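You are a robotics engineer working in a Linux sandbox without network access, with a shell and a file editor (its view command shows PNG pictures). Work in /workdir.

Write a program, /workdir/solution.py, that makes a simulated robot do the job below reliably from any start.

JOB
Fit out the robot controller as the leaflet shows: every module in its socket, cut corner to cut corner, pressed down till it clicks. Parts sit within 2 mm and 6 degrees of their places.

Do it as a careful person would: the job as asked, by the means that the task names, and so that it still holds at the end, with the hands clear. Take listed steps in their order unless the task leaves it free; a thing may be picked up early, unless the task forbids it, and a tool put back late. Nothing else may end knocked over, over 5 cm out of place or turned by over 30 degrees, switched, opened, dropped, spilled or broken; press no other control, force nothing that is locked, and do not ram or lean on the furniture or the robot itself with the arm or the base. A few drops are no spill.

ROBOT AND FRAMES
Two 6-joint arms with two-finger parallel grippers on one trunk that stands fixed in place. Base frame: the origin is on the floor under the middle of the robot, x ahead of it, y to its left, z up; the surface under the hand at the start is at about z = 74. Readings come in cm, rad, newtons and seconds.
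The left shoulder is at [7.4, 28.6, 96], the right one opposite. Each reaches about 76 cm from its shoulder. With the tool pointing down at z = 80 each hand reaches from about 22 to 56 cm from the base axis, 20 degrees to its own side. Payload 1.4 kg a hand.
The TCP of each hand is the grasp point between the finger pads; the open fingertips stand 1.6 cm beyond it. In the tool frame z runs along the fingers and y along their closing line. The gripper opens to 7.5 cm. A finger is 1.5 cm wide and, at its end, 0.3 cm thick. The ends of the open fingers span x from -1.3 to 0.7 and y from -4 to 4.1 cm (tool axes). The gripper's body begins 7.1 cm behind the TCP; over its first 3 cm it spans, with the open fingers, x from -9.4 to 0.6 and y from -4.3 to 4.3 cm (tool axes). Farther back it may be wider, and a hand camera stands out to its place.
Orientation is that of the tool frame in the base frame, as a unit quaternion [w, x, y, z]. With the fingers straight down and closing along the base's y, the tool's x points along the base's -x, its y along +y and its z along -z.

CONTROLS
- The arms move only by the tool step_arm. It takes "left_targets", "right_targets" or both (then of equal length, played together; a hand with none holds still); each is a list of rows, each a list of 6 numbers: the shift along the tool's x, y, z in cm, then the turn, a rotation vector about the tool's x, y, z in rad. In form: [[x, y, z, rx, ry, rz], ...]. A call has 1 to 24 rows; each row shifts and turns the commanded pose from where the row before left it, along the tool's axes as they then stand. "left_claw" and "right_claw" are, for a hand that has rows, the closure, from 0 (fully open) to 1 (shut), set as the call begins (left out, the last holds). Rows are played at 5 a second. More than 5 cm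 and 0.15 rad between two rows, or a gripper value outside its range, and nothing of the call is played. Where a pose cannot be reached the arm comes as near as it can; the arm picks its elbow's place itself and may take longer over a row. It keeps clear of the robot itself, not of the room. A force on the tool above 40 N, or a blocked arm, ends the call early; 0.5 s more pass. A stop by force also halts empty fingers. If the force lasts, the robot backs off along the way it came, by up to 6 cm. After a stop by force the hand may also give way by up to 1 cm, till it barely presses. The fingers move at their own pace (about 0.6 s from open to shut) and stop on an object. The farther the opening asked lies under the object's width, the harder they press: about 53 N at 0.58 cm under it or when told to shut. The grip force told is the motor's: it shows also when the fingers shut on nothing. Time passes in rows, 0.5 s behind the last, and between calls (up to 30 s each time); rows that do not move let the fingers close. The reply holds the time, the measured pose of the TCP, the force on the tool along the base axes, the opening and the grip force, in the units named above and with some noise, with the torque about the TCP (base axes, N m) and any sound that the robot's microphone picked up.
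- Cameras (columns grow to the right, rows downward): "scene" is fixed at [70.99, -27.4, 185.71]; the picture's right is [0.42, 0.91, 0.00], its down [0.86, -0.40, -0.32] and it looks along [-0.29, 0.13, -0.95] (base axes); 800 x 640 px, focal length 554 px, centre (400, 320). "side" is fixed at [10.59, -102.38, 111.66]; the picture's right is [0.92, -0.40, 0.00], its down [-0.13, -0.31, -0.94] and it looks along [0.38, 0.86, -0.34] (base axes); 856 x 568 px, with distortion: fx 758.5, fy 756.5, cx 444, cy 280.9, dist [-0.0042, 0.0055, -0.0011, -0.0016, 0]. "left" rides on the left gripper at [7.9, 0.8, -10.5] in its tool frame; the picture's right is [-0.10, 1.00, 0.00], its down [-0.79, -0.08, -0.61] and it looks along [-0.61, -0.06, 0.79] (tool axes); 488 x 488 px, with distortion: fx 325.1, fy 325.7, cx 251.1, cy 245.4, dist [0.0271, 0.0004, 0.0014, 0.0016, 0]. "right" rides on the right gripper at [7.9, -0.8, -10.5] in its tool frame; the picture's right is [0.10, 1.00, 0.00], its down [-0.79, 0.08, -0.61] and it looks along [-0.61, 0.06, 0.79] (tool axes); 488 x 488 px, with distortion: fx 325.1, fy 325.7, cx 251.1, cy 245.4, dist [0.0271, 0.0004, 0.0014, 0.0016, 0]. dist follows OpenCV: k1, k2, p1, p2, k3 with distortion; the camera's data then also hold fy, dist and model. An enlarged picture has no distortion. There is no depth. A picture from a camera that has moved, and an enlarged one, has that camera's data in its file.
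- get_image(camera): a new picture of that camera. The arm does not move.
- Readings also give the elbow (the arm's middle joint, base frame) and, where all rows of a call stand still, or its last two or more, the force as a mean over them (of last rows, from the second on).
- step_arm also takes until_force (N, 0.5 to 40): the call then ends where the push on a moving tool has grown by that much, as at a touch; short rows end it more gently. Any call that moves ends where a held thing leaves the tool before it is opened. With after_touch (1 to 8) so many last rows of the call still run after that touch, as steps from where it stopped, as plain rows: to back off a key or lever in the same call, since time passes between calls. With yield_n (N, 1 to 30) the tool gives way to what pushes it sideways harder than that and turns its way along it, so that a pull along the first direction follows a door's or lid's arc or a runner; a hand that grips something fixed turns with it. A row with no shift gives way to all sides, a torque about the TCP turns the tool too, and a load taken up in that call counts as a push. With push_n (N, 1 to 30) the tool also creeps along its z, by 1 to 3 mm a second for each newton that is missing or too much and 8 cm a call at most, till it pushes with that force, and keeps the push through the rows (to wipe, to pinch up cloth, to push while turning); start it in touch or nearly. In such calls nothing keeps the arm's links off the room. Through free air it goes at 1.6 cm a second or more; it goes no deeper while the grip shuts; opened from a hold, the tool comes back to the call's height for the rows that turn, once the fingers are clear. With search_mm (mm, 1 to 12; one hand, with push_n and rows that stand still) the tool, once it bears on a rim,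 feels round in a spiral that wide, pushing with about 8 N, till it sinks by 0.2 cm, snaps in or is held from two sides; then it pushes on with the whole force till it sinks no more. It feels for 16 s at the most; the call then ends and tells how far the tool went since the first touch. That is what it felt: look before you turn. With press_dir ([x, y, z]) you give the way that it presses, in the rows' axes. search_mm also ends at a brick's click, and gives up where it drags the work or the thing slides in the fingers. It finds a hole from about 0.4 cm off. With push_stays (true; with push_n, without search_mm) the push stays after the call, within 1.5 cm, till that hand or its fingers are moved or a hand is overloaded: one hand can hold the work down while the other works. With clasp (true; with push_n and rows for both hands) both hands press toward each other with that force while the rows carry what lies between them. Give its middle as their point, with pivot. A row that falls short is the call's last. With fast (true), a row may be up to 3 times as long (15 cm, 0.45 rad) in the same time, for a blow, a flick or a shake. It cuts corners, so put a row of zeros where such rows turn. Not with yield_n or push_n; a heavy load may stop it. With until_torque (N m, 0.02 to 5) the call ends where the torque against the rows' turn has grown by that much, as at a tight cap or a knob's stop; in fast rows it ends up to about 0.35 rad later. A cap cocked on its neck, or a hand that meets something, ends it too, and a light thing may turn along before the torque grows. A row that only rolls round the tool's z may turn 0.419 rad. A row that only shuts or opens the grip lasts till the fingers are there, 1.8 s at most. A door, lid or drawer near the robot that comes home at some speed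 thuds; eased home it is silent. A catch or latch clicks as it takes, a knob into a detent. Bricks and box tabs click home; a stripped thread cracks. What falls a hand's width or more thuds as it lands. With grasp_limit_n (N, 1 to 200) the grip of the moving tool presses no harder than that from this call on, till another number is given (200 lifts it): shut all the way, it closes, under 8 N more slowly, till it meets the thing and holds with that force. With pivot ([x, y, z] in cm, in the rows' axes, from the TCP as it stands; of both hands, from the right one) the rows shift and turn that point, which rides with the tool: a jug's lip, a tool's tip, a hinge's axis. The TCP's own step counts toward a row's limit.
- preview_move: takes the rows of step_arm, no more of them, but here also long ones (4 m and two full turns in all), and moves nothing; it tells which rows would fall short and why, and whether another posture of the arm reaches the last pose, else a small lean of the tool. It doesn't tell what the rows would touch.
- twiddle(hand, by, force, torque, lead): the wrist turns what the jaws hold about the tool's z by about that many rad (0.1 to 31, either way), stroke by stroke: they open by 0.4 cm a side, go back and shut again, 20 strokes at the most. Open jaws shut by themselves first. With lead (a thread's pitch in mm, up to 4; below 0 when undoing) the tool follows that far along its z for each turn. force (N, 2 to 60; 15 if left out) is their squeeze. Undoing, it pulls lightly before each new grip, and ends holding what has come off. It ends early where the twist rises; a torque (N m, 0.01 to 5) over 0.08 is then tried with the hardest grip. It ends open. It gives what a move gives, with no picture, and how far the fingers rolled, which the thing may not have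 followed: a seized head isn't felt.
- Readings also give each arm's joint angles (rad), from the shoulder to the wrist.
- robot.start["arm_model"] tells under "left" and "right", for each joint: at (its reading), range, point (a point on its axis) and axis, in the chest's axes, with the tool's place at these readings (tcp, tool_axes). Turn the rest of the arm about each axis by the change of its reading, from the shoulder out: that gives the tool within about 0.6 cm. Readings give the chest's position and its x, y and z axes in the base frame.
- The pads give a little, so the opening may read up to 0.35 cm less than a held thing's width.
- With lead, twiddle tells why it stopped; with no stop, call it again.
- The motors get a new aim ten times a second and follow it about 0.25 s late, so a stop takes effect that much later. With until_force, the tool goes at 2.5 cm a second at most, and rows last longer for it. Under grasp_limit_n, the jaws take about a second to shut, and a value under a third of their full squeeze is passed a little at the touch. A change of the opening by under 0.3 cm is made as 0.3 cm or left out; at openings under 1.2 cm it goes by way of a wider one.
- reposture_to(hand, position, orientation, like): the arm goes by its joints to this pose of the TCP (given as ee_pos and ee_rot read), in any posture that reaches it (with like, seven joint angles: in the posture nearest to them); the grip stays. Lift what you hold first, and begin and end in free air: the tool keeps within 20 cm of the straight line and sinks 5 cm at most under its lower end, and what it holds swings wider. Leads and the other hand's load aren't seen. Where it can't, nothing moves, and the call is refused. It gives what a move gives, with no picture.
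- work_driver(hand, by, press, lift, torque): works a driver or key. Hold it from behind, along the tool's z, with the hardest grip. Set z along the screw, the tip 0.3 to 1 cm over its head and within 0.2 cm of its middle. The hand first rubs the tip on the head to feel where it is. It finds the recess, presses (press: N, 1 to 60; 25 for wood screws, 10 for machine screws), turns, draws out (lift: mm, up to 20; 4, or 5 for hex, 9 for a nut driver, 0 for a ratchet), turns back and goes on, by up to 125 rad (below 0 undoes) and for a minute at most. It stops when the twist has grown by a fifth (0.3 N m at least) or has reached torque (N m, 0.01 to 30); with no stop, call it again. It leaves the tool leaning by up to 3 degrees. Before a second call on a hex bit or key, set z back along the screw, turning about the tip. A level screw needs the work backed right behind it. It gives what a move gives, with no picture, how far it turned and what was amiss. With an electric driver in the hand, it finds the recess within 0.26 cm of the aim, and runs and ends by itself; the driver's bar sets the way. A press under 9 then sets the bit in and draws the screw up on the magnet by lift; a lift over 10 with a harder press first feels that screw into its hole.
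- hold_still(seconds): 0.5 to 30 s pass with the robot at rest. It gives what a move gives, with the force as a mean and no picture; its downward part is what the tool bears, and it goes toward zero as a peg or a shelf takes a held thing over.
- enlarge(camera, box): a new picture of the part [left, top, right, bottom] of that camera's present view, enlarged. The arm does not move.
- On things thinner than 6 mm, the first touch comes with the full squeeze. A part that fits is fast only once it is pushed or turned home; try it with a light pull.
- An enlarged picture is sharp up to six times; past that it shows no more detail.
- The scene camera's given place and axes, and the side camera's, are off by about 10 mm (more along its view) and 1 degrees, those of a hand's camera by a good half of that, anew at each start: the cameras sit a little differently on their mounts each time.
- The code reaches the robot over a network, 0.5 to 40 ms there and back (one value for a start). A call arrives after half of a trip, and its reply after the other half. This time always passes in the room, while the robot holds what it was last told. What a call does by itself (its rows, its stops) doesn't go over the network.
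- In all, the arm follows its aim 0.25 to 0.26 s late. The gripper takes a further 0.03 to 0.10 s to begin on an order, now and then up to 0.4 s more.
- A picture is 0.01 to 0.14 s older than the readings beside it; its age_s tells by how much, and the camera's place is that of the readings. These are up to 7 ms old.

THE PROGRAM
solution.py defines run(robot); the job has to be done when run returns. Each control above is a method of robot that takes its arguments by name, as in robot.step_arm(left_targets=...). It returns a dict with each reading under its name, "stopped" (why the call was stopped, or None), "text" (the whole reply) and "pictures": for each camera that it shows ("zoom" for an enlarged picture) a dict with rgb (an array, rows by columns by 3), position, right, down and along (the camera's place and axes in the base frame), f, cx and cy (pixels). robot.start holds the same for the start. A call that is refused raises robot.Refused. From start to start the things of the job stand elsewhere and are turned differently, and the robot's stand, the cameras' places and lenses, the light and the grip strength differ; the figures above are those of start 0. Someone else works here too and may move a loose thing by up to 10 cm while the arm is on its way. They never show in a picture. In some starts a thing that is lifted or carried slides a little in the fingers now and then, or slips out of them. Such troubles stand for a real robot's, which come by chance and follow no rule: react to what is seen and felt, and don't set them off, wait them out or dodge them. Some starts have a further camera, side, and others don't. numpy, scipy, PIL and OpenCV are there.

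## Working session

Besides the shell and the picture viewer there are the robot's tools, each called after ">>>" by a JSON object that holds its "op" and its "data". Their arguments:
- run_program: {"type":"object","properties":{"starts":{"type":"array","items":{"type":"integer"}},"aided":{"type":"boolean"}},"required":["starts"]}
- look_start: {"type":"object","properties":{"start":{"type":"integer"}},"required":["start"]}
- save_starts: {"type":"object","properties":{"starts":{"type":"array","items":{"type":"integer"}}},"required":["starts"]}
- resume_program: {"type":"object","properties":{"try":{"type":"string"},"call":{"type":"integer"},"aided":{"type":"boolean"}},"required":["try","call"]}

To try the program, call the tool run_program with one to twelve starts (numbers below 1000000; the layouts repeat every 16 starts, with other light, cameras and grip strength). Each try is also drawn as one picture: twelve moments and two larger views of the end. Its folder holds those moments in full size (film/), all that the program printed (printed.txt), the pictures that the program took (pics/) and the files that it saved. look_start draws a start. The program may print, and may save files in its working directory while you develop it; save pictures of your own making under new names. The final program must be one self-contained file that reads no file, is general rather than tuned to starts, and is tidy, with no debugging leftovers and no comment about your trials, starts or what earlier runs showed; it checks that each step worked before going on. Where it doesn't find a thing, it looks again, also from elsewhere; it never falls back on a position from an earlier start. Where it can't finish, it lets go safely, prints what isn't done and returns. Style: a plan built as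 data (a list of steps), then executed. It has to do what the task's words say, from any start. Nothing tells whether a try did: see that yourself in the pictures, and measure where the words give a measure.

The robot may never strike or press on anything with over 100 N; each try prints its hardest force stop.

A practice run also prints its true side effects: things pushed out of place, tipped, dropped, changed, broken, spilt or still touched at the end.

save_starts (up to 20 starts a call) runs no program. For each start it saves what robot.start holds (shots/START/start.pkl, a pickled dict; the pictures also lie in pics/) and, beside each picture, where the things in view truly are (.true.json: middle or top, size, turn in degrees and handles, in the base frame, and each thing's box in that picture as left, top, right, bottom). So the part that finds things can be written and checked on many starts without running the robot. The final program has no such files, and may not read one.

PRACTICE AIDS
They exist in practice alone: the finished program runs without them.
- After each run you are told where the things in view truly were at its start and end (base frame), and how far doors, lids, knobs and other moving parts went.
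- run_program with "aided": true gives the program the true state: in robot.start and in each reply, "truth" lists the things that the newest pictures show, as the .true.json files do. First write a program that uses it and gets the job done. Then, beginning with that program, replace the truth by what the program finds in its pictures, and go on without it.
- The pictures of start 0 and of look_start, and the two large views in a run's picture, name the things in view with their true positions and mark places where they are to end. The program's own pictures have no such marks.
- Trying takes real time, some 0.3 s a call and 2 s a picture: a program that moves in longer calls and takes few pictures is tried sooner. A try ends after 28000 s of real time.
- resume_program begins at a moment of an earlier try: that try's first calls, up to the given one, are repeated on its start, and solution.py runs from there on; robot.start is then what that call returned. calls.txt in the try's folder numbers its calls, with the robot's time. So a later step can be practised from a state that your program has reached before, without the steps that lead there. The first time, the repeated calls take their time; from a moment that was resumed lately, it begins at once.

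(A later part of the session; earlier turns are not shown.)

```bash
cd /workdir; ls; wc -l src/*; cat dev/smoke.py; cat dev/build.py; cat dev/hooks.py
```

```text
dev
pics
runs
shots
solution.py
src
start0
v
   128 src/10_geometry.py
   153 src/20_arms.py
   225 src/30_views.py
    55 src/32_gripper.py
   128 src/35_models.py
   279 src/40_finding.py
    82 src/45_space.py
   297 src/50_planning.py
   232 src/55_hand.py
   276 src/60_cell.py
   105 src/65_seeking.py
   235 src/70_handling.py
    86 src/80_job.py
  2281 total
import sys,os,pickle,glob,copy
sys.path.insert(0,'/workdir/dev');os.chdir('/tmp/smoke')
for _f in sorted(glob.glob('/workdir/src/*.py')): exec(compile(open(_f).read(),_f,'exec'))
exec(open('/workdir/dev/hooks.py').read())
class Fake:
    class Refused(Exception): pass
    def __init__(s,st):
        s.start=pickle.load(open(f'/workdir/shots/{st}/start.pkl','rb'));s.r={k:v for k,v in s.start.items() if k!='pictures'};s.r['stopped']=None;s.r['text']='clock'
        s.pics=s.start['pictures'];s.pose={};s.mount={}
        for h in HANDS:
            w,x,y,z=s.r[h+'_ee_rot'];s.pose[h]=frame(Rotation.from_quat((x,y,z,w)).as_matrix(),s.r[h+'_ee_pos']);s.mount[h]=inv(s.pose[h])@camera_pose(s.pics[h])
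    def reply(s):
        for h in HANDS:
            x,y,z,w=Rotation.from_matrix(s.pose[h][:3,:3]).as_quat();s.r[h+'_ee_rot']=[w,x,y,z];s.r[h+'_ee_pos']=s.pose[h][:3,3].tolist()
        return dict(s.r)
    def step_arm(s,**kw):
        for h in HANDS:
            for row in kw.get(h+'_targets',[]):
                assert np.linalg.norm(row[:3])<=5 and np.linalg.norm(row[3:])<=.15,row
                s.pose[h]=s.pose[h]@motion(np.array(row))
            if h+'_claw' in kw: s.r[h+'_opening']=7.5*(1-kw[h+'_claw'])
        return s.reply()
    def reposture_to(s,**kw): return s.reply()
    def pic(s,camera):
        p=dict(s.pics[camera])
        if camera in HANDS:
            c=s.pose[camera]@s.mount[camera];p.update(position=c[:3,3],right=c[:3,0],down=c[:3,1],along=c[:3,2])
        return p
    def get_image(s,camera): return dict(s.reply(),pictures={camera:s.pic(camera)})
    def enlarge(s,camera,box):
        p=s.pic(camera);l,t,r,b=box;H,W=p['rgb'].shape[:2];assert 0<=l<r<=W and 0<=t<b<=H,box
        k=W/(r-l);p['rgb']=cv2.resize(p['rgb'][t:b,l:r],None,fx=k,fy=k,interpolation=cv2.INTER_CUBIC);p.update(f=p['f']*k,cx=(p['cx']-l)*k,cy=(p['cy']-t)*k,dist=None)
        return dict(s.reply(),pictures={'zoom':p})
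f=Fake(int(sys.argv[1]))
# a scene picture with the arms parked
import json
d=f'/workdir/runs/018_start{sys.argv[1]}/pics';first=sorted(glob.glob(d+'/*scene.png'))[1];print(first)
f.pics['scene']=dict(f.pics['scene'],rgb=np.array(Image.open(first).convert('RGB')))
j=Job(Tap(f));t=time.time();j.survey();print('survey',time.time()-t,[k.name for k in j.cell.missing()])
for h in j.cell.hands.values(): h.kinematics.sightings=[(h.joints,h.tool,np.eye(6))]
j.cell.glance();Seeker.seek=lambda s:None;print(j.seeker.part_at(PSU,j.cell.seat('PSU')).socket)
t=time.time();j.seeker.seek();print('seek',time.time()-t,[k.name for k in j.cell.missing()])
print(j.work(lambda:j.planner.filling('PSU'),2),j.trouble);j.withdraw()
import glob,sys
s=''.join(open(f).read()+'\n' for f in sorted(glob.glob('/workdir/src/*.py'))).rstrip()+'\n'
if len(sys.argv)>1: s+='\nexec(open("/workdir/dev/hooks.py").read())\n'+''.join(open(f'/workdir/dev/{f}').read() for f in sys.argv[1:] if f!='dev')
open('/workdir/solution.py','w').write(s)
import pickle,time,sys,os,traceback,functools,io
from PIL import Image
np.set_printoptions(precision=2,suppress=True,linewidth=200)
LOG=open('log.txt','w');STATE={'clock':0,'n':0}
def log(*a): print(f"[{STATE['n']} {STATE['clock']:.0f}]",*a,file=LOG,flush=True)
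class Tap:
    def __init__(s,r): s.r=r;s.start=r.start;s.Refused=r.Refused;s.f=open('rec.pkl','wb')
    def __getattr__(s,name):
        def call(**kw):
            r=getattr(s.r,name)(**kw);STATE['n']+=1;STATE['clock']=r.get('clock',STATE['clock']);STATE['last']=r
            e={k:v for k,v in r.items() if k!='pictures'}
            e['pictures']={c:{k:v for k,v in p.items() if k!='rgb'} for c,p in r.get('pictures',{}).items()}
            pickle.dump((name,kw,e),s.f);s.f.flush()
            if r.get('truth') and kw.get('camera')=='scene' and name=='get_image': STATE['truth']=r['truth'] if isinstance(r['truth'],list) else r['truth'].get('things',[])
            if r.get('stopped'): log('STOPPED',r['stopped'])
            for line in r['text'].split('\n'):
                if not line.startswith(('left','right','clock','chest','taken','truth')) and 'times; it has an f' not in line and not line.startswith(('stops so far','stopped in')): log('TEXT',line[:300])
            return r
        return call
def draw(view,items,name,scale=1):
    im=cv2.resize(view.rgb,None,fx=scale,fy=scale,interpolation=cv2.INTER_CUBIC).copy()
    for (model,pose),col in zip(items,itertools.cycle([(255,0,255),(0,255,255),(255,128,0)])):
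        m=model.marks(apply(inv(pose),view.pose[:3,3]),view.f);m=m[view.open_to(apply(pose,m.points))]
        for u,v in view.project(apply(pose,m.points)): cv2.circle(im,(int(((u+.5)*scale-.5)*8),int(((v+.5)*scale-.5)*8)),9,col,-1,cv2.LINE_AA,3)
    os.makedirs('dbg',exist_ok=True);Image.fromarray(im).save(f"dbg/{STATE['n']:04d}_{name}.jpg",quality=88)
G=globals()
def after(owner,name):
    def deco(f):
        if (name not in owner) if isinstance(owner,dict) else not hasattr(owner,name): return
        old=owner[name] if isinstance(owner,dict) else getattr(owner,name)
        @functools.wraps(old)
        def new(*a,**k):
            t=time.process_time();r=old(*a,**k);STATE['dt']=time.process_time()-t;f(r,*a,**k);return r
        if isinstance(owner,dict): owner[name]=new
        else: setattr(owner,name,new)
    return deco
def before(owner,name):
    def deco(f):
        if not hasattr(owner,name): return
        old=getattr(owner,name)
        @functools.wraps(old)
        def new(*a,**k):
            f(*a,**k);return old(*a,**k)
        setattr(owner,name,new)
    return deco
exec(open('/workdir/dev/state.py').read())
def keep(name,*a):
    os.makedirs('cases',exist_ok=True);dump_state(a,f"cases/{STATE['n']:04d}_{name}.pkl")
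def checkpoint(obj):
    os.makedirs('state',exist_ok=True);dump_state(obj,f"state/{STATE['n']}.pkl")
def restore(run,n,robot):
    STATE['n']=n;return load_state(f'/workdir/runs/{run}/state/{n}.pkl',robot)
@after(G,'find_board')
def _(r,views,guesses,*a):
    if len(guesses)<5: log('  board',round(r.support,2),r.count,six_of(inv(guesses[0])@r.pose)*(1,1,1,57,57,57));draw(views[0],[(BOARD,r.pose)],'board',1.5);keep('board',views,guesses,*a)
@after(G,'find_fingers')
def _(r,*a): log('  fingers',round(r.support,2),six_of(r.pose))
@after(G,'find_near')
def _(r,view,kind,pose,reach,*a):
    log('  near',kind.name,round(r.support,2),r.count,brief(r.pose),'off',r.pose[:3,3]-pose[:3,3],round(apart(pose,r.pose)[1],1),f"{STATE['dt']:.1f}s");draw(view,[(kind,r.pose)],'near');keep('near',view,kind,pose,reach,*a)
@after(G,'find_held')
def _(r,view,tool,kind,held,reach,*a,**k):
    h=inv(tool)@r.pose
    log('  held',kind.name,round(r.support,2),r.count,'off',h[:3,3]-held[:3,3],rotvec(h[:3,:3]@held[:3,:3].T)/DEG,'y',round(h[1,3],2),f"{STATE['dt']:.1f}s");draw(view,[(kind,r.pose)],'held');keep('held',view,tool,kind,held,reach,*a)
@after(Cell,'survey')
def _(r,c,*a):
    log('survey missing',[k.name for k in c.missing()],'board',brief(c.board),'leaflet',brief(c.leaflet))
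    for p in c.loose(): log('   ',p.kind.name,brief(p.pose))
    draw(c.overview,[(LEAFLET,c.leaflet)]+[(p.kind,p.pose) for p in c.parts],'survey',1.5)
@after(Cell,'calibrate')
def _(r,c,h): log('calibrated',h.name,len(h.kinematics.sightings),h.kinematics.errors[:3],h.kinematics.errors[12:18]/DEG,h.kinematics.errors[18:]/DEG)
@after(Hand,'sink')
def _(r,h,goal,within=1,point=(0,0,TIP),*a,**k): log('  sink',apply(h.tool,np.array(point))-apply(goal,np.array(point)),round(apart(h.tool,goal)[1],1),'lag',round(h.lag(),2))
@after(Hand,'touch_down')
def _(r,h,*a): log('  touch',r,'F',h.force,'lag',round(h.lag(),2),'z',round(apply(h.tool@h.load[1],h.load[0].body.corners)[:,2].min(),2) if h.load else '')
@after(Handler,'press')
def _(r,*a): log('  PRESS',r)
@after(Hand,'grip')
def _(r,h,g): log('  grip',round(g,2),h.opening,'F',h.force,'lag',round(h.lag(),2))
def gdesc(g): return 'xyz'[np.argmax(np.abs(g[:3,1]))]+'%.0f'%(math.acos(np.clip(-g[2,2],-1,1))/DEG)
def say(a):
    if a is None: log('PLAN none')
    elif isinstance(a,Tamp): log('PLAN tamp',a.hand.name,a.part.socket)
    elif isinstance(a,Drag): log('PLAN drag',a.hand.name,a.part.kind.name,brief(a.part.pose),a.vector)
    else: log('PLAN',a.hand.name,a.part.kind.name,brief(a.part.pose),gdesc(a.grasp),'->',a.socket or brief(a.place),'q',a.hand.kinematics.joints(a.part.pose@a.grasp)/DEG)
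@before(Job,'do')
def _(j,a): say(a);checkpoint(j)
@before(Job,'note')
def _(j,t): log('TROUBLE',t);checkpoint(j)
@after(Hand,'push')
def _(r,h,point,stages): log('  push',stages[0][1],'off',apply(h.tool,point)-apply(stages[-1][0],point),'F',h.force)
@after(Hand,'aim_anew')
def _(r,h,p): log('  ANEW',np.array(apart(h.read,p)))
def truth_near(c,kind,pose):
    ts=[t for t in STATE.get('truth',[]) if t.get('name')==kind.name and 'centre' in t]
    if not ts: return ''
    off=c.robot_place[:3,3];t=min(ts,key=lambda t:np.linalg.norm(np.array(t['centre'])+off-pose[:3,3]))
    return f"truth {np.array(t['centre'])+off} tilt {t.get('tilt')} {t.get('foot_top_z')}"
_glance=Cell.glance
def glance(c):
    was=list(c.parts);_glance(c)
    for p in was:
        if not p.socket:
            bare=c.bareness(p.kind,p.pose)
            if bare>p.bare+.2: log('  glance','GONE' if p not in c.parts else 'kept',p.kind.name,brief(p.pose),round(bare,2),round(p.bare,2))
Cell.glance=glance
@after(G,'shows_way_round')
def _(r,view,kind,pose):
    if not r: log('  DOUBT',kind.name,brief(pose))
@before(Seeker,'comb')
def _(s,view,table,closer):
    log('COMB',[k.name for k in s.cell.missing()],view.pose[:3,3]);draw(view,[(p.kind,p.pose) for p in s.cell.parts],'comb',1.5);keep('comb',s.cell,view,table)
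@after(G,'recognise_tumbled')
def _(r,view,table,kind,point,reach):
    log('  tumbled',kind.name,point,np.array([a for a,_ in r[:4]]),brief(r[0][1]) if r else '',f"{STATE['dt']:.1f}s");draw(view,[(kind,p) for _,p in r[:1]],'tumbled');keep('tumbled',view,table,kind,point,reach)
@after(G,'identify')
def _(r,views,kind,guesses):
    log('  identify',kind.name,len(views),len(guesses),round(r.support,2),brief(r.pose),f"{STATE['dt']:.1f}s");keep('identify',views,kind,guesses)
    for i,v in enumerate(views): draw(v,[(kind,r.pose)],f'identify{i}')
@after(Seeker,'part_at')
def _(r,s,kind,pose): log('FOUND',kind.name,brief(r.pose),r.socket,truth_near(s.cell,kind,pose))
@after(Cell,'spot_board')
def _(r,c,slack): log('  spot_board',None if r is None else six_of(inv(c.board)@r)*(1,1,1,57,57,57) if c.board is not None else brief(r))
_run=run
def run(robot):
    try: _run(Tap(robot))
    except Exception: traceback.print_exc(file=LOG);print(traceback.format_exc()[-600:])
def resume(name,n,robot,first=None,steps=99):
    j=restore(name,n,Tap(robot));Job.__init__=lambda s,r:s.__dict__.update(j.__dict__)
    done=[p.socket for p in j.cell.parts if p.home]
    PLAN[:]=[s for s in PLAN if s[0] not in('survey','calibrate') and (s[0]!='fit' or s[1] not in done)][:steps]
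    try:
        if first: first(j)
        _run(robot)
    except Exception: traceback.print_exc(file=LOG);print(traceback.format_exc()[-600:])
```

```bash
cd /workdir; cat src/10_* src/20_* src/30_* src/32_*
```

```text
import functools
import itertools
import math
from dataclasses import dataclass

import cv2
import numpy as np
from scipy.optimize import least_squares, linear_sum_assignment
from scipy.spatial import ConvexHull
from scipy.spatial.transform import Rotation

# ---------------------------------------------------------------- geometry

DEG = math.pi / 180
EX, EY, EZ = np.eye(3)


def rot(vector):
    return Rotation.from_rotvec(np.asarray(vector, float)).as_matrix()


def rotvec(matrix):
    return Rotation.from_matrix(matrix).as_rotvec()


def frame(turn=None, place=None):
    """A 4 x 4 pose, or a stack of them."""
    turn = np.eye(3) if turn is None else np.asarray(turn, float)
    place = np.zeros(3) if place is None else np.asarray(place, float)
    pose = np.zeros(np.broadcast_shapes(turn.shape[:-2], place.shape[:-1]) + (4, 4))
    pose[..., :3, :3], pose[..., :3, 3], pose[..., 3, 3] = turn, place, 1
    return pose


def shift(vector):
    return frame(None, vector)


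def inv(pose):
    back = np.swapaxes(pose[..., :3, :3], -1, -2)
    return frame(back, -(back @ pose[..., :3, 3:])[..., 0])


def apply(pose, points):
    return points @ np.swapaxes(pose[..., :3, :3], -1, -2) + (
        pose[:3, 3] if pose.ndim == 2 else pose[..., None, :3, 3])


def motion(six):
    """The pose for a shift (cm) and a rotation vector (rad)."""
    return frame(rot(six[3:6]), six[:3])


def six_of(pose):
    return np.concatenate([pose[:3, 3], rotvec(pose[:3, :3])])


def adjoint(pose):
    """Carries a small motion from a frame's own axes to those in which its pose is given."""
    turn = pose[:3, :3]
    return np.block([[turn, np.cross(pose[:3, 3], turn.T).T], [np.zeros((3, 3)), turn]])


def apart(a, b):
    """Distance (cm) and angle (degrees) between two poses."""
    d = six_of(inv(a) @ b)
    return float(np.linalg.norm(d[:3])), float(np.linalg.norm(d[3:]) / DEG)


def between(a, b, part):
    turn = rotvec(a[:3, :3].T @ b[:3, :3])
    return frame(a[:3, :3] @ rot(turn * part), a[:3, 3] * (1 - part) + b[:3, 3] * part)


def unit(v):
    return v / (np.linalg.norm(v, axis=-1, keepdims=True) + 1e-12)


def turn_onto(a, b):
    """The least turn that takes one direction into another."""
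    axis = np.cross(a, b)
    return rot(unit(axis) * math.atan2(np.linalg.norm(axis), a @ b))


class Solid:
    """A convex body: its corners, face planes and edges."""

    def __init__(self, points):
        points = np.asarray(points, float)
        hull = ConvexHull(points)
        planes = []
        for plane in hull.equations:
            if not any(np.allclose(plane, other, atol=1e-6) for other in planes):
                planes.append(plane)
        self.corners = points[hull.vertices]
        self.normals, self.offsets = np.array(planes)[:, :3], np.array(planes)[:, 3]
        self.middle = self.corners.mean(0)
        self.radius = np.linalg.norm(self.corners - self.middle, axis=1).max()
        on = np.abs(self.corners @ self.normals.T + self.offsets) < 1e-5
        self.faces = [np.flatnonzero(column) for column in on.T]
        self.edges = []
        for i, j in itertools.combinations(range(len(planes)), 2):
            ends = np.flatnonzero(on[:, i] & on[:, j])
            if len(ends) == 2:
                self.edges.append((*self.corners[ends], i, j))

    def gap(self, points):
        """How far points lie outside (never overrated); negative inside."""
        return (points @ self.normals.T + self.offsets).max(-1)

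    def hides(self, eye, points, margin=0.0):
        """Whether the body, grown by margin, cuts the sight lines from eye to points."""
        start = self.normals @ eye + self.offsets - margin
        rate = (points - eye) @ self.normals.T
        rate = np.where(np.abs(rate) < 1e-9, 1e-9, rate)
        cut = -start / rate
        enter = np.where(rate < 0, cut, 0).max(-1)
        leave = np.where(rate > 0, cut, 1).min(-1)
        return np.maximum(enter, 0) < np.minimum(leave, 1)

    def skin(self, spacing):
        """Points along all edges."""
        lines = [np.linspace(a, b, int(np.linalg.norm(b - a) / spacing) + 2) for a, b, _, _ in self.edges]
        return np.unique(np.round(np.vstack(lines), 4), axis=0)


def box(low, high):
    return Solid(list(itertools.product(*zip(low, high))))

# ---------------------------------------------------------------- the arms

HANDS = ("left", "right")
SIDE = {"left": 1, "right": -1}
SHOULDER = {hand: np.array([6.0, 30.0 * side, 96.0]) for hand, side in SIDE.items()}
JOINT_LOW = np.array([-2.58309, -1.53589, 0.03491, -1.53589, 0.03491, -2.05949])
JOINT_HIGH = np.array([3.01942, 2.05949, 3.05433, 1.53589, 3.10669, 2.05949])
JOINT_STIFFNESS = np.array([80.0, 80, 80, 10, 10, 10])
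UPPER_ARM, FOREARM, FOREARM_RISE = 26.4, math.hypot(24.5, 6.0), math.atan2(6.0, 24.5)
DOWN = np.diag([-1.0, 1.0, -1.0])
LINK_SHIFTS = ((2, 0, 0), (0, 0, UPPER_ARM), (24.5, 0, 6), (0, 0, -7.4), (0, 0, 0))
JOINT_AXES = (2, 1, 1, 1, 0, 2)
JOINT_ZERO = np.array([0, 0, 1, 1, 1, 0]) * math.pi / 2
FLANGE_TO_TCP = frame(DOWN, (-4.4, 0, -16.63))
STRAIGHTEST = 14 * DEG


def spin(axis, angle):
    """Turns about a coordinate axis, for an array of angles."""
    angle = np.asarray(angle, float)
    turn, (i, j) = np.zeros(angle.shape + (3, 3)), ((axis + 1) % 3, (axis + 2) % 3)
    turn[..., axis, axis] = 1
    turn[..., i, i] = turn[..., j, j] = np.cos(angle)
    turn[..., j, i], turn[..., i, j] = np.sin(angle), -np.sin(angle)
    return turn


def joint_signs(hand):
    return np.array([-SIDE[hand], 1, 1, 1, SIDE[hand], SIDE[hand]])


def link_frames(hand, joints):
    """The frames of the six links and of the tool."""
    angles = (np.asarray(joints) - JOINT_ZERO) * joint_signs(hand)
    frames = [frame(spin(2, angles[..., 0]), SHOULDER[hand])]
    for index, offset in enumerate(LINK_SHIFTS, 1):
        frames.append(frames[-1] @ frame(spin(JOINT_AXES[index], angles[..., index]), offset))
    return frames + [frames[-1] @ FLANGE_TO_TCP]


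def forward(hand, joints):
    return link_frames(hand, joints)[-1]


def inverse(hand, pose, straightest=0.0):
    """Joint angles for tool poses. Out of reach, the elbow keeps a bend of straightest."""
    axes, side = pose[..., :3, :3], SIDE[hand]
    wrist = pose[..., :3, 3] - 4.4 * axes[..., 0] - 16.63 * axes[..., 2] - SHOULDER[hand]
    bearing = np.arctan2(wrist[..., 1], wrist[..., 0])
    c, s = np.cos(bearing)[..., None], np.sin(bearing)[..., None]
    out, across, up = (axes[..., 0, :] * c + axes[..., 1, :] * s, axes[..., 1, :] * c - axes[..., 0, :] * s,
                       axes[..., 2, :])
    tilt = np.arctan2(out[..., 2], -up[..., 2])
    far = np.hypot(wrist[..., 0], wrist[..., 1]) - 2 - 7.4 * np.sin(tilt)
    high = wrist[..., 2] + 7.4 * np.cos(tilt)
    span = np.hypot(far, high)
    bend = np.arccos(np.clip((span ** 2 - UPPER_ARM ** 2 - FOREARM ** 2) / (2 * UPPER_ARM * FOREARM), -1, 1))
    bend = np.maximum(bend, straightest)
    lift = np.arctan2(far, high) - np.arctan2(FOREARM * np.sin(bend), UPPER_ARM + FOREARM * np.cos(bend))
    ahead = out * np.cos(tilt)[..., None] + up * np.sin(tilt)[..., None]
    return np.stack([-side * bearing, lift, bend + FOREARM_RISE, math.pi - tilt - lift - bend - FOREARM_RISE,
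                     math.pi / 2 + side * np.arcsin(np.clip(across[..., 2], -1, 1)),
                     side * np.arctan2(-ahead[..., 1], -ahead[..., 0])], -1)


def joint_screws(hand, frames):
    """Each joint's axis and a point on it."""
    axes = [frames[j][..., :3, JOINT_AXES[j]] * sign for j, sign in enumerate(joint_signs(hand))]
    return np.stack(axes, -2), np.stack([link[..., :3, 3] for link in frames[:6]], -2)


def weight_torques(hand, joints):
    """Roughly what the links' weight does to each joint (N m)."""
    frames = link_frames(hand, joints)
    axes, points = joint_screws(hand, frames)
    masses = ((1, 1.2, (0, 0, 13)), (2, 1.0, (12, 0, 5)), (3, 0.45, (5, 0, -5)), (4, 0.4, (0, 0, 0)),
              (5, 0.7, (0, 0, -6)))
    total = 0
    for link, mass, middle in masses:
        lever = (frames[link] @ (*middle, 1))[..., None, :3] - points
        total = total + np.sum(np.cross(lever, -0.0981 * mass * EZ) * axes, -1) * (np.arange(6) <= link)
    return total


class Kinematics:
    """Where the tool truly is at given joint readings, learnt from what the hand's camera sees.

    The errors are a shifted base, a shifted tool, an offset in each joint and a sag under the arm's weight.
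    """

    SLACK = np.array([2, 2, 1, 0.006, 0.006, 0.03] + [0.3] * 3 + [0.02] * 3 + [0.06] * 6 + [0.004] * 3 + [0.02] * 3)
    FLOOR = np.diag(np.array([0.07] * 3 + [0.003] * 3) ** 2)

    def __init__(self, hand):
        self.hand, self.errors, self.sightings = hand, np.zeros(24), []

    def parts(self, errors):
        base = shift(SHOULDER[self.hand]) @ motion(errors[:6]) @ shift(-SHOULDER[self.hand])
        return base, motion(errors[6:12]), errors[12:18], errors[18:]

    def tool(self, joints, errors=None, torques=None):
        base, tip, offsets, sag = self.parts(self.errors if errors is None else errors)
        torques = weight_torques(self.hand, joints) if torques is None else torques
        return base @ forward(self.hand, joints + offsets + sag * torques) @ tip

    def joints(self, pose, straightest=-1.0, rough=False):
        """The readings at which the tool truly has this pose."""
        base, tip, offsets, sag = self.parts(self.errors)
        ideal = inv(base) @ pose @ inv(tip)
        slip = offsets + sag * weight_torques(self.hand, np.array([0, 0.9, 1.0, 0.8, 1.57, 0]))
        true = inverse(self.hand, ideal, max(0.0, straightest + slip[2]))
        if not rough:
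            slip = offsets + sag * weight_torques(self.hand, true - slip)
        return true - slip

    def ends(self, joints):
        """The least and the greatest readings that the joints allow. The wrist's end nears as the elbow straightens."""
        offsets, unknown = self.errors[12:18], 0 if self.sightings else 5 * DEG
        straight = np.clip((50 * DEG + FOREARM_RISE - joints[..., 2:3]) / (30 * DEG), 0, 1)
        return (JOINT_LOW - np.minimum(offsets, 0) + unknown,
                JOINT_HIGH - np.maximum(offsets, 0) - unknown - straight * np.eye(6)[3] * 5 * DEG)

    def allowed(self, joints):
        low, high = self.ends(joints)
        return np.clip(joints, low + DEG, high - DEG)

    def strain(self, joints, margin=0.0):
        """A cost for a posture that is near the arm's limits, infinite beyond them."""
        bend, lean = joints[..., 2] - FOREARM_RISE, np.abs(joints[..., 4] - math.pi / 2)
        low, high = self.ends(joints)
        spare = np.minimum(joints - low, high - joints).min(-1)
        cost = np.clip(2 - bend / (18 * DEG), 0, 2) + np.clip(1 - spare / (10 * DEG), 0, 1) + 0.3 * lean
        usable = (bend > STRAIGHTEST + 3 * DEG + margin) & (spare > 3 * DEG + margin) & (lean < 66 * DEG - margin)
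        return np.where(usable & (bend < 135 * DEG) & (np.abs(joints[..., 0]) < 110 * DEG), cost, np.inf)

    def learn(self, joints, tool, spread):
        """Take in one sighting of the tool's pose, with its covariance in the tool's axes."""
        self.sightings.append((joints, tool, np.linalg.inv(np.linalg.cholesky(spread + self.FLOOR))))
        joints, tools, scales = map(np.array, zip(*self.sightings))
        torques = weight_torques(self.hand, joints)

        def misses(errors):
            off = inv(self.tool(joints, errors, torques)) @ tools
            return (scales @ np.hstack([off[:, :3, 3], rotvec(off[:, :3, :3])])[..., None])[..., 0]

        for turn in range(4):
            miss = misses(self.errors)
            slope = np.stack([(misses(self.errors + step) - miss).ravel() for step in np.eye(24) * 1e-5], 1) / 1e-5
            trust = 1 / (1 + np.sum(miss ** 2, 1) / 30) if turn or len(miss) > 8 else np.ones(len(miss))
            weighted = slope.T * np.repeat(trust, 6)
            self.errors = self.errors - np.linalg.solve(weighted @ slope + np.diag(self.SLACK ** -2),
                                                        weighted @ miss.ravel() + self.errors / self.SLACK ** 2)

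# ---------------------------------------------------------------- pictures and edge fitting


def camera_pose(picture):
    axes = np.stack([picture["right"], picture["down"], picture["along"]], 1).astype(float)
    left, _, right = np.linalg.svd(axes)
    return frame(left @ right, picture["position"])


class View:
    """A picture freed of distortion, with the pose of its camera."""

    def __init__(self, picture, pose=None):
        rgb = np.asarray(picture["rgb"])
        self.f, self.cx, self.cy = float(picture["f"]), picture["cx"] - 0.5, picture["cy"] - 0.5
        if picture.get("dist") is not None:
            lens = np.array([[self.f, 0, self.cx], [0, picture.get("fy", self.f), self.cy], [0, 0, 1]])
            plain = np.array([[self.f, 0, self.cx], [0, self.f, self.cy], [0, 0, 1]])
            maps = cv2.initUndistortRectifyMap(lens, np.array(picture["dist"], float), None, plain,
                                               rgb.shape[1::-1], cv2.CV_32FC1)
            rgb = cv2.remap(rgb, *maps, cv2.INTER_CUBIC, borderMode=cv2.BORDER_REPLICATE)
        self.rgb = rgb
        self.image = cv2.GaussianBlur(rgb.astype(np.float32), (0, 0), 0.7)
        self.size = np.array(rgb.shape[1::-1])
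        self.pose = camera_pose(picture) if pose is None else pose
        self.blockers = []

    def pixels(self, seen):
        depth = np.maximum(seen[..., 2:], 1e-3)
        return seen[..., :2] / depth * self.f + (self.cx, self.cy)

    def project(self, points):
        return self.pixels(apply(inv(self.pose), np.asarray(points, float)))

    def rays(self, pixels):
        pixels = np.asarray(pixels, float)
        flat = (pixels - (self.cx, self.cy)) / self.f
        return np.concatenate([flat, np.ones_like(flat[..., :1])], -1) @ self.pose[:3, :3].T

    def on_level(self, pixels, height):
        rays = self.rays(pixels)
        return self.pose[:3, 3] + rays * (height - self.pose[2, 3]) / rays[..., 2:]

    def inside(self, pixels, border=3):
        return np.all((pixels >= border) & (pixels <= self.size - 1 - border), -1)

    def colours(self, pixels, image=None):
        flat = pixels.reshape(len(pixels), -1, 2).astype(np.float32)
        found = cv2.remap(self.image if image is None else image, flat[..., 0], flat[..., 1],
                          cv2.INTER_LINEAR, borderMode=cv2.BORDER_REPLICATE)
        return found.reshape(pixels.shape[:-1] + (-1,))

    def open_to(self, points):
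        """Which points (base frame) lie in the picture with nothing known in front of them."""
        seen = apply(inv(self.pose), points)
        free = (seen[:, 2] > 1) & self.inside(self.pixels(seen))
        for solid, pose, margin in self.blockers:
            if free.any():
                back = inv(pose)
                free[free] = ~solid.hides(apply(back, self.pose[:3, 3]), apply(back, points[free]), margin)
        return free


def zoom_box(view, point, half):
    """The part of a picture that shows half cm around a point."""
    seen = apply(inv(view.pose), point)
    span = view.size / view.size.min() * np.clip(view.f * half / seen[2], view.size.min() / 12, view.size.min() / 2)
    middle = np.clip(view.pixels(seen), span, view.size - span)
    return [int(round(edge)) for edge in (*(middle - span), *(middle + span))]


@dataclass
class Marks:
    """Points on the edges of a model. side points to the lighter side, where that is known."""
    points: np.ndarray
    ways: np.ndarray
    sides: np.ndarray
    weights: np.ndarray
    lines: np.ndarray

    def __getitem__(self, which):
        return Marks(self.points[which], self.ways[which], self.sides[which], self.weights[which],
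                     self.lines[which])

    def __len__(self):
        return len(self.points)


def marks_along(lines, spacing):
    """Marks for lines given as (start, end, lighter side or None, weight)."""
    parts = []
    for index, (a, b, side, weight) in enumerate(lines):
        count = max(1, round(np.linalg.norm(b - a) / spacing))
        along = (np.arange(count)[:, None] + 1) / (count + 1)
        side = np.zeros(3) if side is None else side
        parts.append((a + (b - a) * along, np.tile(unit(b - a), (count, 1)), np.tile(side, (count, 1)),
                      np.full(count, float(weight)), np.full(count, index)))
    return Marks(*map(np.concatenate, zip(*parts)))


def image_marks(view, marks, pose):
    """Marks in the camera's frame, their pixels, and the edges' normals in the picture."""
    relative = inv(view.pose) @ pose
    seen = apply(relative, marks.points)
    pixels = view.pixels(seen)
    tangent = unit(view.pixels(apply(relative, marks.points + 0.01 * marks.ways)) - pixels)
    normal = tangent[:, ::-1] * (-1, 1)
    lighter = np.sum((view.pixels(apply(relative, marks.points + 0.01 * marks.sides)) - pixels) * normal, 1)
    return seen, pixels, np.where(lighter[:, None] < 0, -normal, normal)


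def nearest_edges(view, marks, pixels, normal, reach):
    """For each mark the offset (pixels) to the likeliest edge within reach, and that edge's contrast."""
    step = 1.0 if reach > 4 else 0.5
    count = int(math.ceil(reach / step)) + 2
    across = np.arange(-count, count + 1) * step
    tangent = normal[:, ::-1] * (1, -1)
    taps = (pixels[:, None, None] + across[None, :, None, None] * normal[:, None, None]
            + np.array([-3, -1.5, 0, 1.5, 3])[None, None, :, None] * tangent[:, None, None])
    colour = view.colours(taps).mean(2)
    change = (colour[:, 2:] - colour[:, :-2]) / step
    signed = np.any(marks.sides != 0, 1)[:, None]
    slope = np.where(signed, np.maximum(change.mean(-1), 0), np.sqrt((change ** 2).mean(-1)))
    before, middle, after, across = slope[:, :-2], slope[:, 1:-1], slope[:, 2:], across[2:-2]
    contrast = middle / (colour[:, 2:-2].mean(-1) + 14)
    liking = np.minimum(contrast, 0.25 + 0.1 * contrast) * np.exp(-(across / reach) ** 2)
    liking = liking * ((middle >= before) & (middle > after))
    best = np.arange(len(pixels)), liking.argmax(1)
    bow = np.minimum(before[best] - 2 * middle[best] + after[best], -1e-9)
    fine = np.clip(0.5 * (before[best] - after[best]) / bow, -0.5, 0.5)
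    return across[best[1]] + fine * step, np.where(liking[best] > 0, contrast[best], 0)


@dataclass
class Fit:
    pose: np.ndarray
    support: float = 0.0
    count: int = 0
    spread: np.ndarray = None


def visible_marks(view, model, pose):
    marks = model.marks(apply(inv(pose), view.pose[:3, 3]), view.f)
    return marks[view.open_to(apply(pose, marks.points))]


def fit_edges(views, model, pose, slack, reaches=(10, 6, 3, 2), expected=None):
    """Refine a model's pose on the edges in pictures.

    slack gives how far the pose may stray from expected, along and about the model's axes.
    """
    expected = pose if expected is None else expected
    slack = np.asarray(slack, float)
    stiffness = np.diag(slack ** -2.0) if slack.ndim == 1 else np.linalg.inv(slack)
    result = Fit(pose)
    for reach in reaches:
        rows, misses, weights, nominal = [], [], [], []
        for view in views:
            marks = visible_marks(view, model, pose)
            if len(marks) < 4:
                continue
            seen, pixels, normal = image_marks(view, marks, pose)
            miss, strength = nearest_edges(view, marks, pixels, normal, reach)
            slope = np.column_stack([normal, -np.sum(normal * seen[:, :2], 1) / seen[:, 2]])
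            slope = (slope * view.f / seen[:, 2:]) @ (inv(view.pose) @ pose)[:3, :3]
            rows.append(np.hstack([slope, np.cross(marks.points, slope)]))
            misses.append(miss)
            weights.append(marks.weights * np.clip((strength - 0.015) / 0.06, 0, 1))
            nominal.append(marks.weights)
        if not rows:
            return Fit(pose)
        rows, misses, weights, nominal = map(np.concatenate, (rows, misses, weights, nominal))
        drift, step = six_of(inv(expected) @ pose), np.zeros(6)
        for width in (1.0, 0.6, 0.4, 0.3, 0.3):
            scale = max(0.7, width * reach * 0.7)
            trust = weights / (1 + ((misses - rows @ step) / scale) ** 2) ** 2 / (2 * scale) ** 2
            normal_matrix = rows.T @ (rows * trust[:, None]) + stiffness
            step = np.linalg.solve(normal_matrix, rows.T @ (trust * misses) - stiffness @ drift)
        pose = pose @ motion(step)
        agree = weights * np.exp(-0.5 * ((misses - rows @ step) / 1.0) ** 2)
        result = Fit(pose, float(agree.sum() / nominal.sum()), len(rows), np.linalg.inv(normal_matrix))
    return result


def slide_search(view, model, poses, reach, keep=1):
    """Slide the model over the picture by up to reach pixels, from each of several poses.

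    Gives (score, pose) for the best places; the slide is taken as a shift across the line of sight.
    """
    shrink = max(1, int(round(reach / 30)))
    small = cv2.resize(np.log(view.image + 14), None, fx=1 / shrink, fy=1 / shrink, interpolation=cv2.INTER_AREA)
    gx, gy = (cv2.Sobel(small, cv2.CV_32F, *order) / 4 for order in ((1, 0), (0, 1)))
    span, maps = int(reach / shrink) + 1, {}

    def response(heading, signed):
        if (heading, signed) not in maps:
            change = gx * math.cos(heading * math.pi / 8) + gy * math.sin(heading * math.pi / 8)
            total = np.sqrt((gx ** 2 + gy ** 2).mean(-1))
            along = np.maximum(change.mean(-1), 0) if signed else np.sqrt((change ** 2).mean(-1))
            level = np.minimum(along, 0.2) / 0.2 * (along / (total + 0.01)) ** 4
            level = cv2.GaussianBlur(cv2.dilate(level.astype(np.float32), np.ones((3, 3))), (0, 0), 0.8)
            maps[heading, signed] = np.pad(level, span)
        return maps[heading, signed]

    found = []
    for pose in poses:
        marks = visible_marks(view, model, pose)
        if len(marks) < 8:
            continue
        marks = marks[::max(1, len(marks) // 250)]
        seen, pixels, normal = image_marks(view, marks, pose)
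        cells = np.clip((pixels + 0.5) // shrink, 0, np.array(small.shape[1::-1]) - 1).astype(int)
        headings = np.round(np.arctan2(normal[:, 1], normal[:, 0]) * 8 / math.pi).astype(int)
        total = np.zeros((2 * span + 1,) * 2, np.float32)
        for (u, v), heading, signed, weight in zip(cells, headings, np.any(marks.sides != 0, 1), marks.weights):
            level = response(heading % (16 if signed else 8), bool(signed))
            total += weight * level[v:v + 2 * span + 1, u:u + 2 * span + 1]
        total /= marks.weights.sum()
        for _ in range(keep):
            v, u = np.unravel_index(total.argmax(), total.shape)
            slide = np.array([u - span, v - span, 0]) * shrink * np.median(seen[:, 2]) / view.f
            found.append((float(total[v, u]), shift(view.pose[:3, :3] @ slide) @ pose))
            total[max(0, v - 4):v + 5, max(0, u - 4):u + 5] = 0
    return sorted(found, key=lambda pair: -pair[0])

# ---------------------------------------------------------------- the gripper, in the tool's axes

WIDEST = 7.5
TIP, FRONT = 1.6, 0.7
# Level by level: z, the x of the finger's flank, and the finger's thickness.
FINGER = np.array([(1.6, -0.4, 0.25), (0.6, -1.3, 0.43), (-0.3, -2.0, 0.59), (-1.1, -2.6, 0.73), (-2.3, -3.6, 1.25),
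                   (-3.5, -4.6, 1.75), (-4.3, -5.6, 2.1), (-4.9, -6.6, 2.3)])
FINGER_SOLIDS = [Solid([(x, y, z) for z, flank, thick in levels for x in (FRONT, flank) for y in (0, thick * side)])
                 for side in (1, -1) for levels in (FINGER[:4], np.vstack([FINGER[3:], (-6.6, -9.3, 2.6)]))]
PALM = box((-9.4, -7, -12), (1.2, 7, -5.9))


def gripper_blockers(tool, opening):
    sides = (1, 1, -1, -1)
    fingers = [(solid, tool @ shift(EY * side * opening / 2), 0.12) for solid, side in zip(FINGER_SOLIDS, sides)]
    return fingers + [(PALM, tool, 0.2)]


def finger_points(opening):
    """Points that outline the fingers."""
    half = [(x, opening / 2 + y * thick, z) for z, flank, thick in FINGER[:6]
            for x, y in ((FRONT, 1), (flank, 0.5), ((FRONT + flank) / 2, 0.9), (FRONT, 0))[:2 + (z < 0) + (z < -2)]]
    return np.vstack([half, np.multiply(half, (1, -1, 1))])


def body_points(opening):
    """Points that outline the rest of the hand, camera included."""
    wide = max(4.2, opening / 2 + 2.4)
    rails = [(x, y, z) for x, z in ((FRONT, -6.4), (-9.3, -5.6)) for y in np.linspace(-wide, wide, 5)]
    rails += [(x, y, z) for x, z in ((FRONT, -8.8), (-9.3, -8.8), (-8.8, -11.3)) for y in (-4.2, -1.4, 1.4, 4.2)]
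    roots = [(x, y * (opening / 2 + out), z) for y in (1, -1)
             for x, out, z in ((FRONT, 2.3, -4.9), (-2.5, 2.3, -4.9), (-5.6, 1, -4.3), (-7.4, 1, -5.1))]
    camera = [(x, y, z) for x, z in ((8.9, -10.2), (10.4, -11.8), (8.9, -13.3)) for y in (-1.4, 1.4)]
    return np.array(rails + roots + camera + [(3, 0, -11.4), (5.5, 0, -11.4), (7.5, 0, -11.2)])


class FingerModel:
    """The outline of the fingers as the hand's camera sees it."""

    OUTER = ((0.27, 1.6), (0.74, -1.1), (2.06, -4.2))
    FLANK = ((FRONT, 1.6), (-0.4, 1.6), (-0.78, 1.2), (-1.32, 0.6), (-1.8, 0.0), (-3.73, -3.0))

    def __init__(self, opening):
        lines = []
        for side in (1, -1):
            y = side * opening / 2
            outer = [np.array([FRONT, y + side * thick, z]) for thick, z in self.OUTER]
            flank = [np.array([x, y, z]) for x, z in self.FLANK]
            lines += [(a, b, side * EY, 1) for a, b in zip(outer, outer[1:])]
            lines += [(a, b, -side * EY, 1) for a, b in zip(flank, flank[1:])] + [(flank[0], outer[0], EZ, 3)]
        self.all_marks = marks_along(lines, 0.2)

    def marks(self, eye, focal):
        return self.all_marks
```

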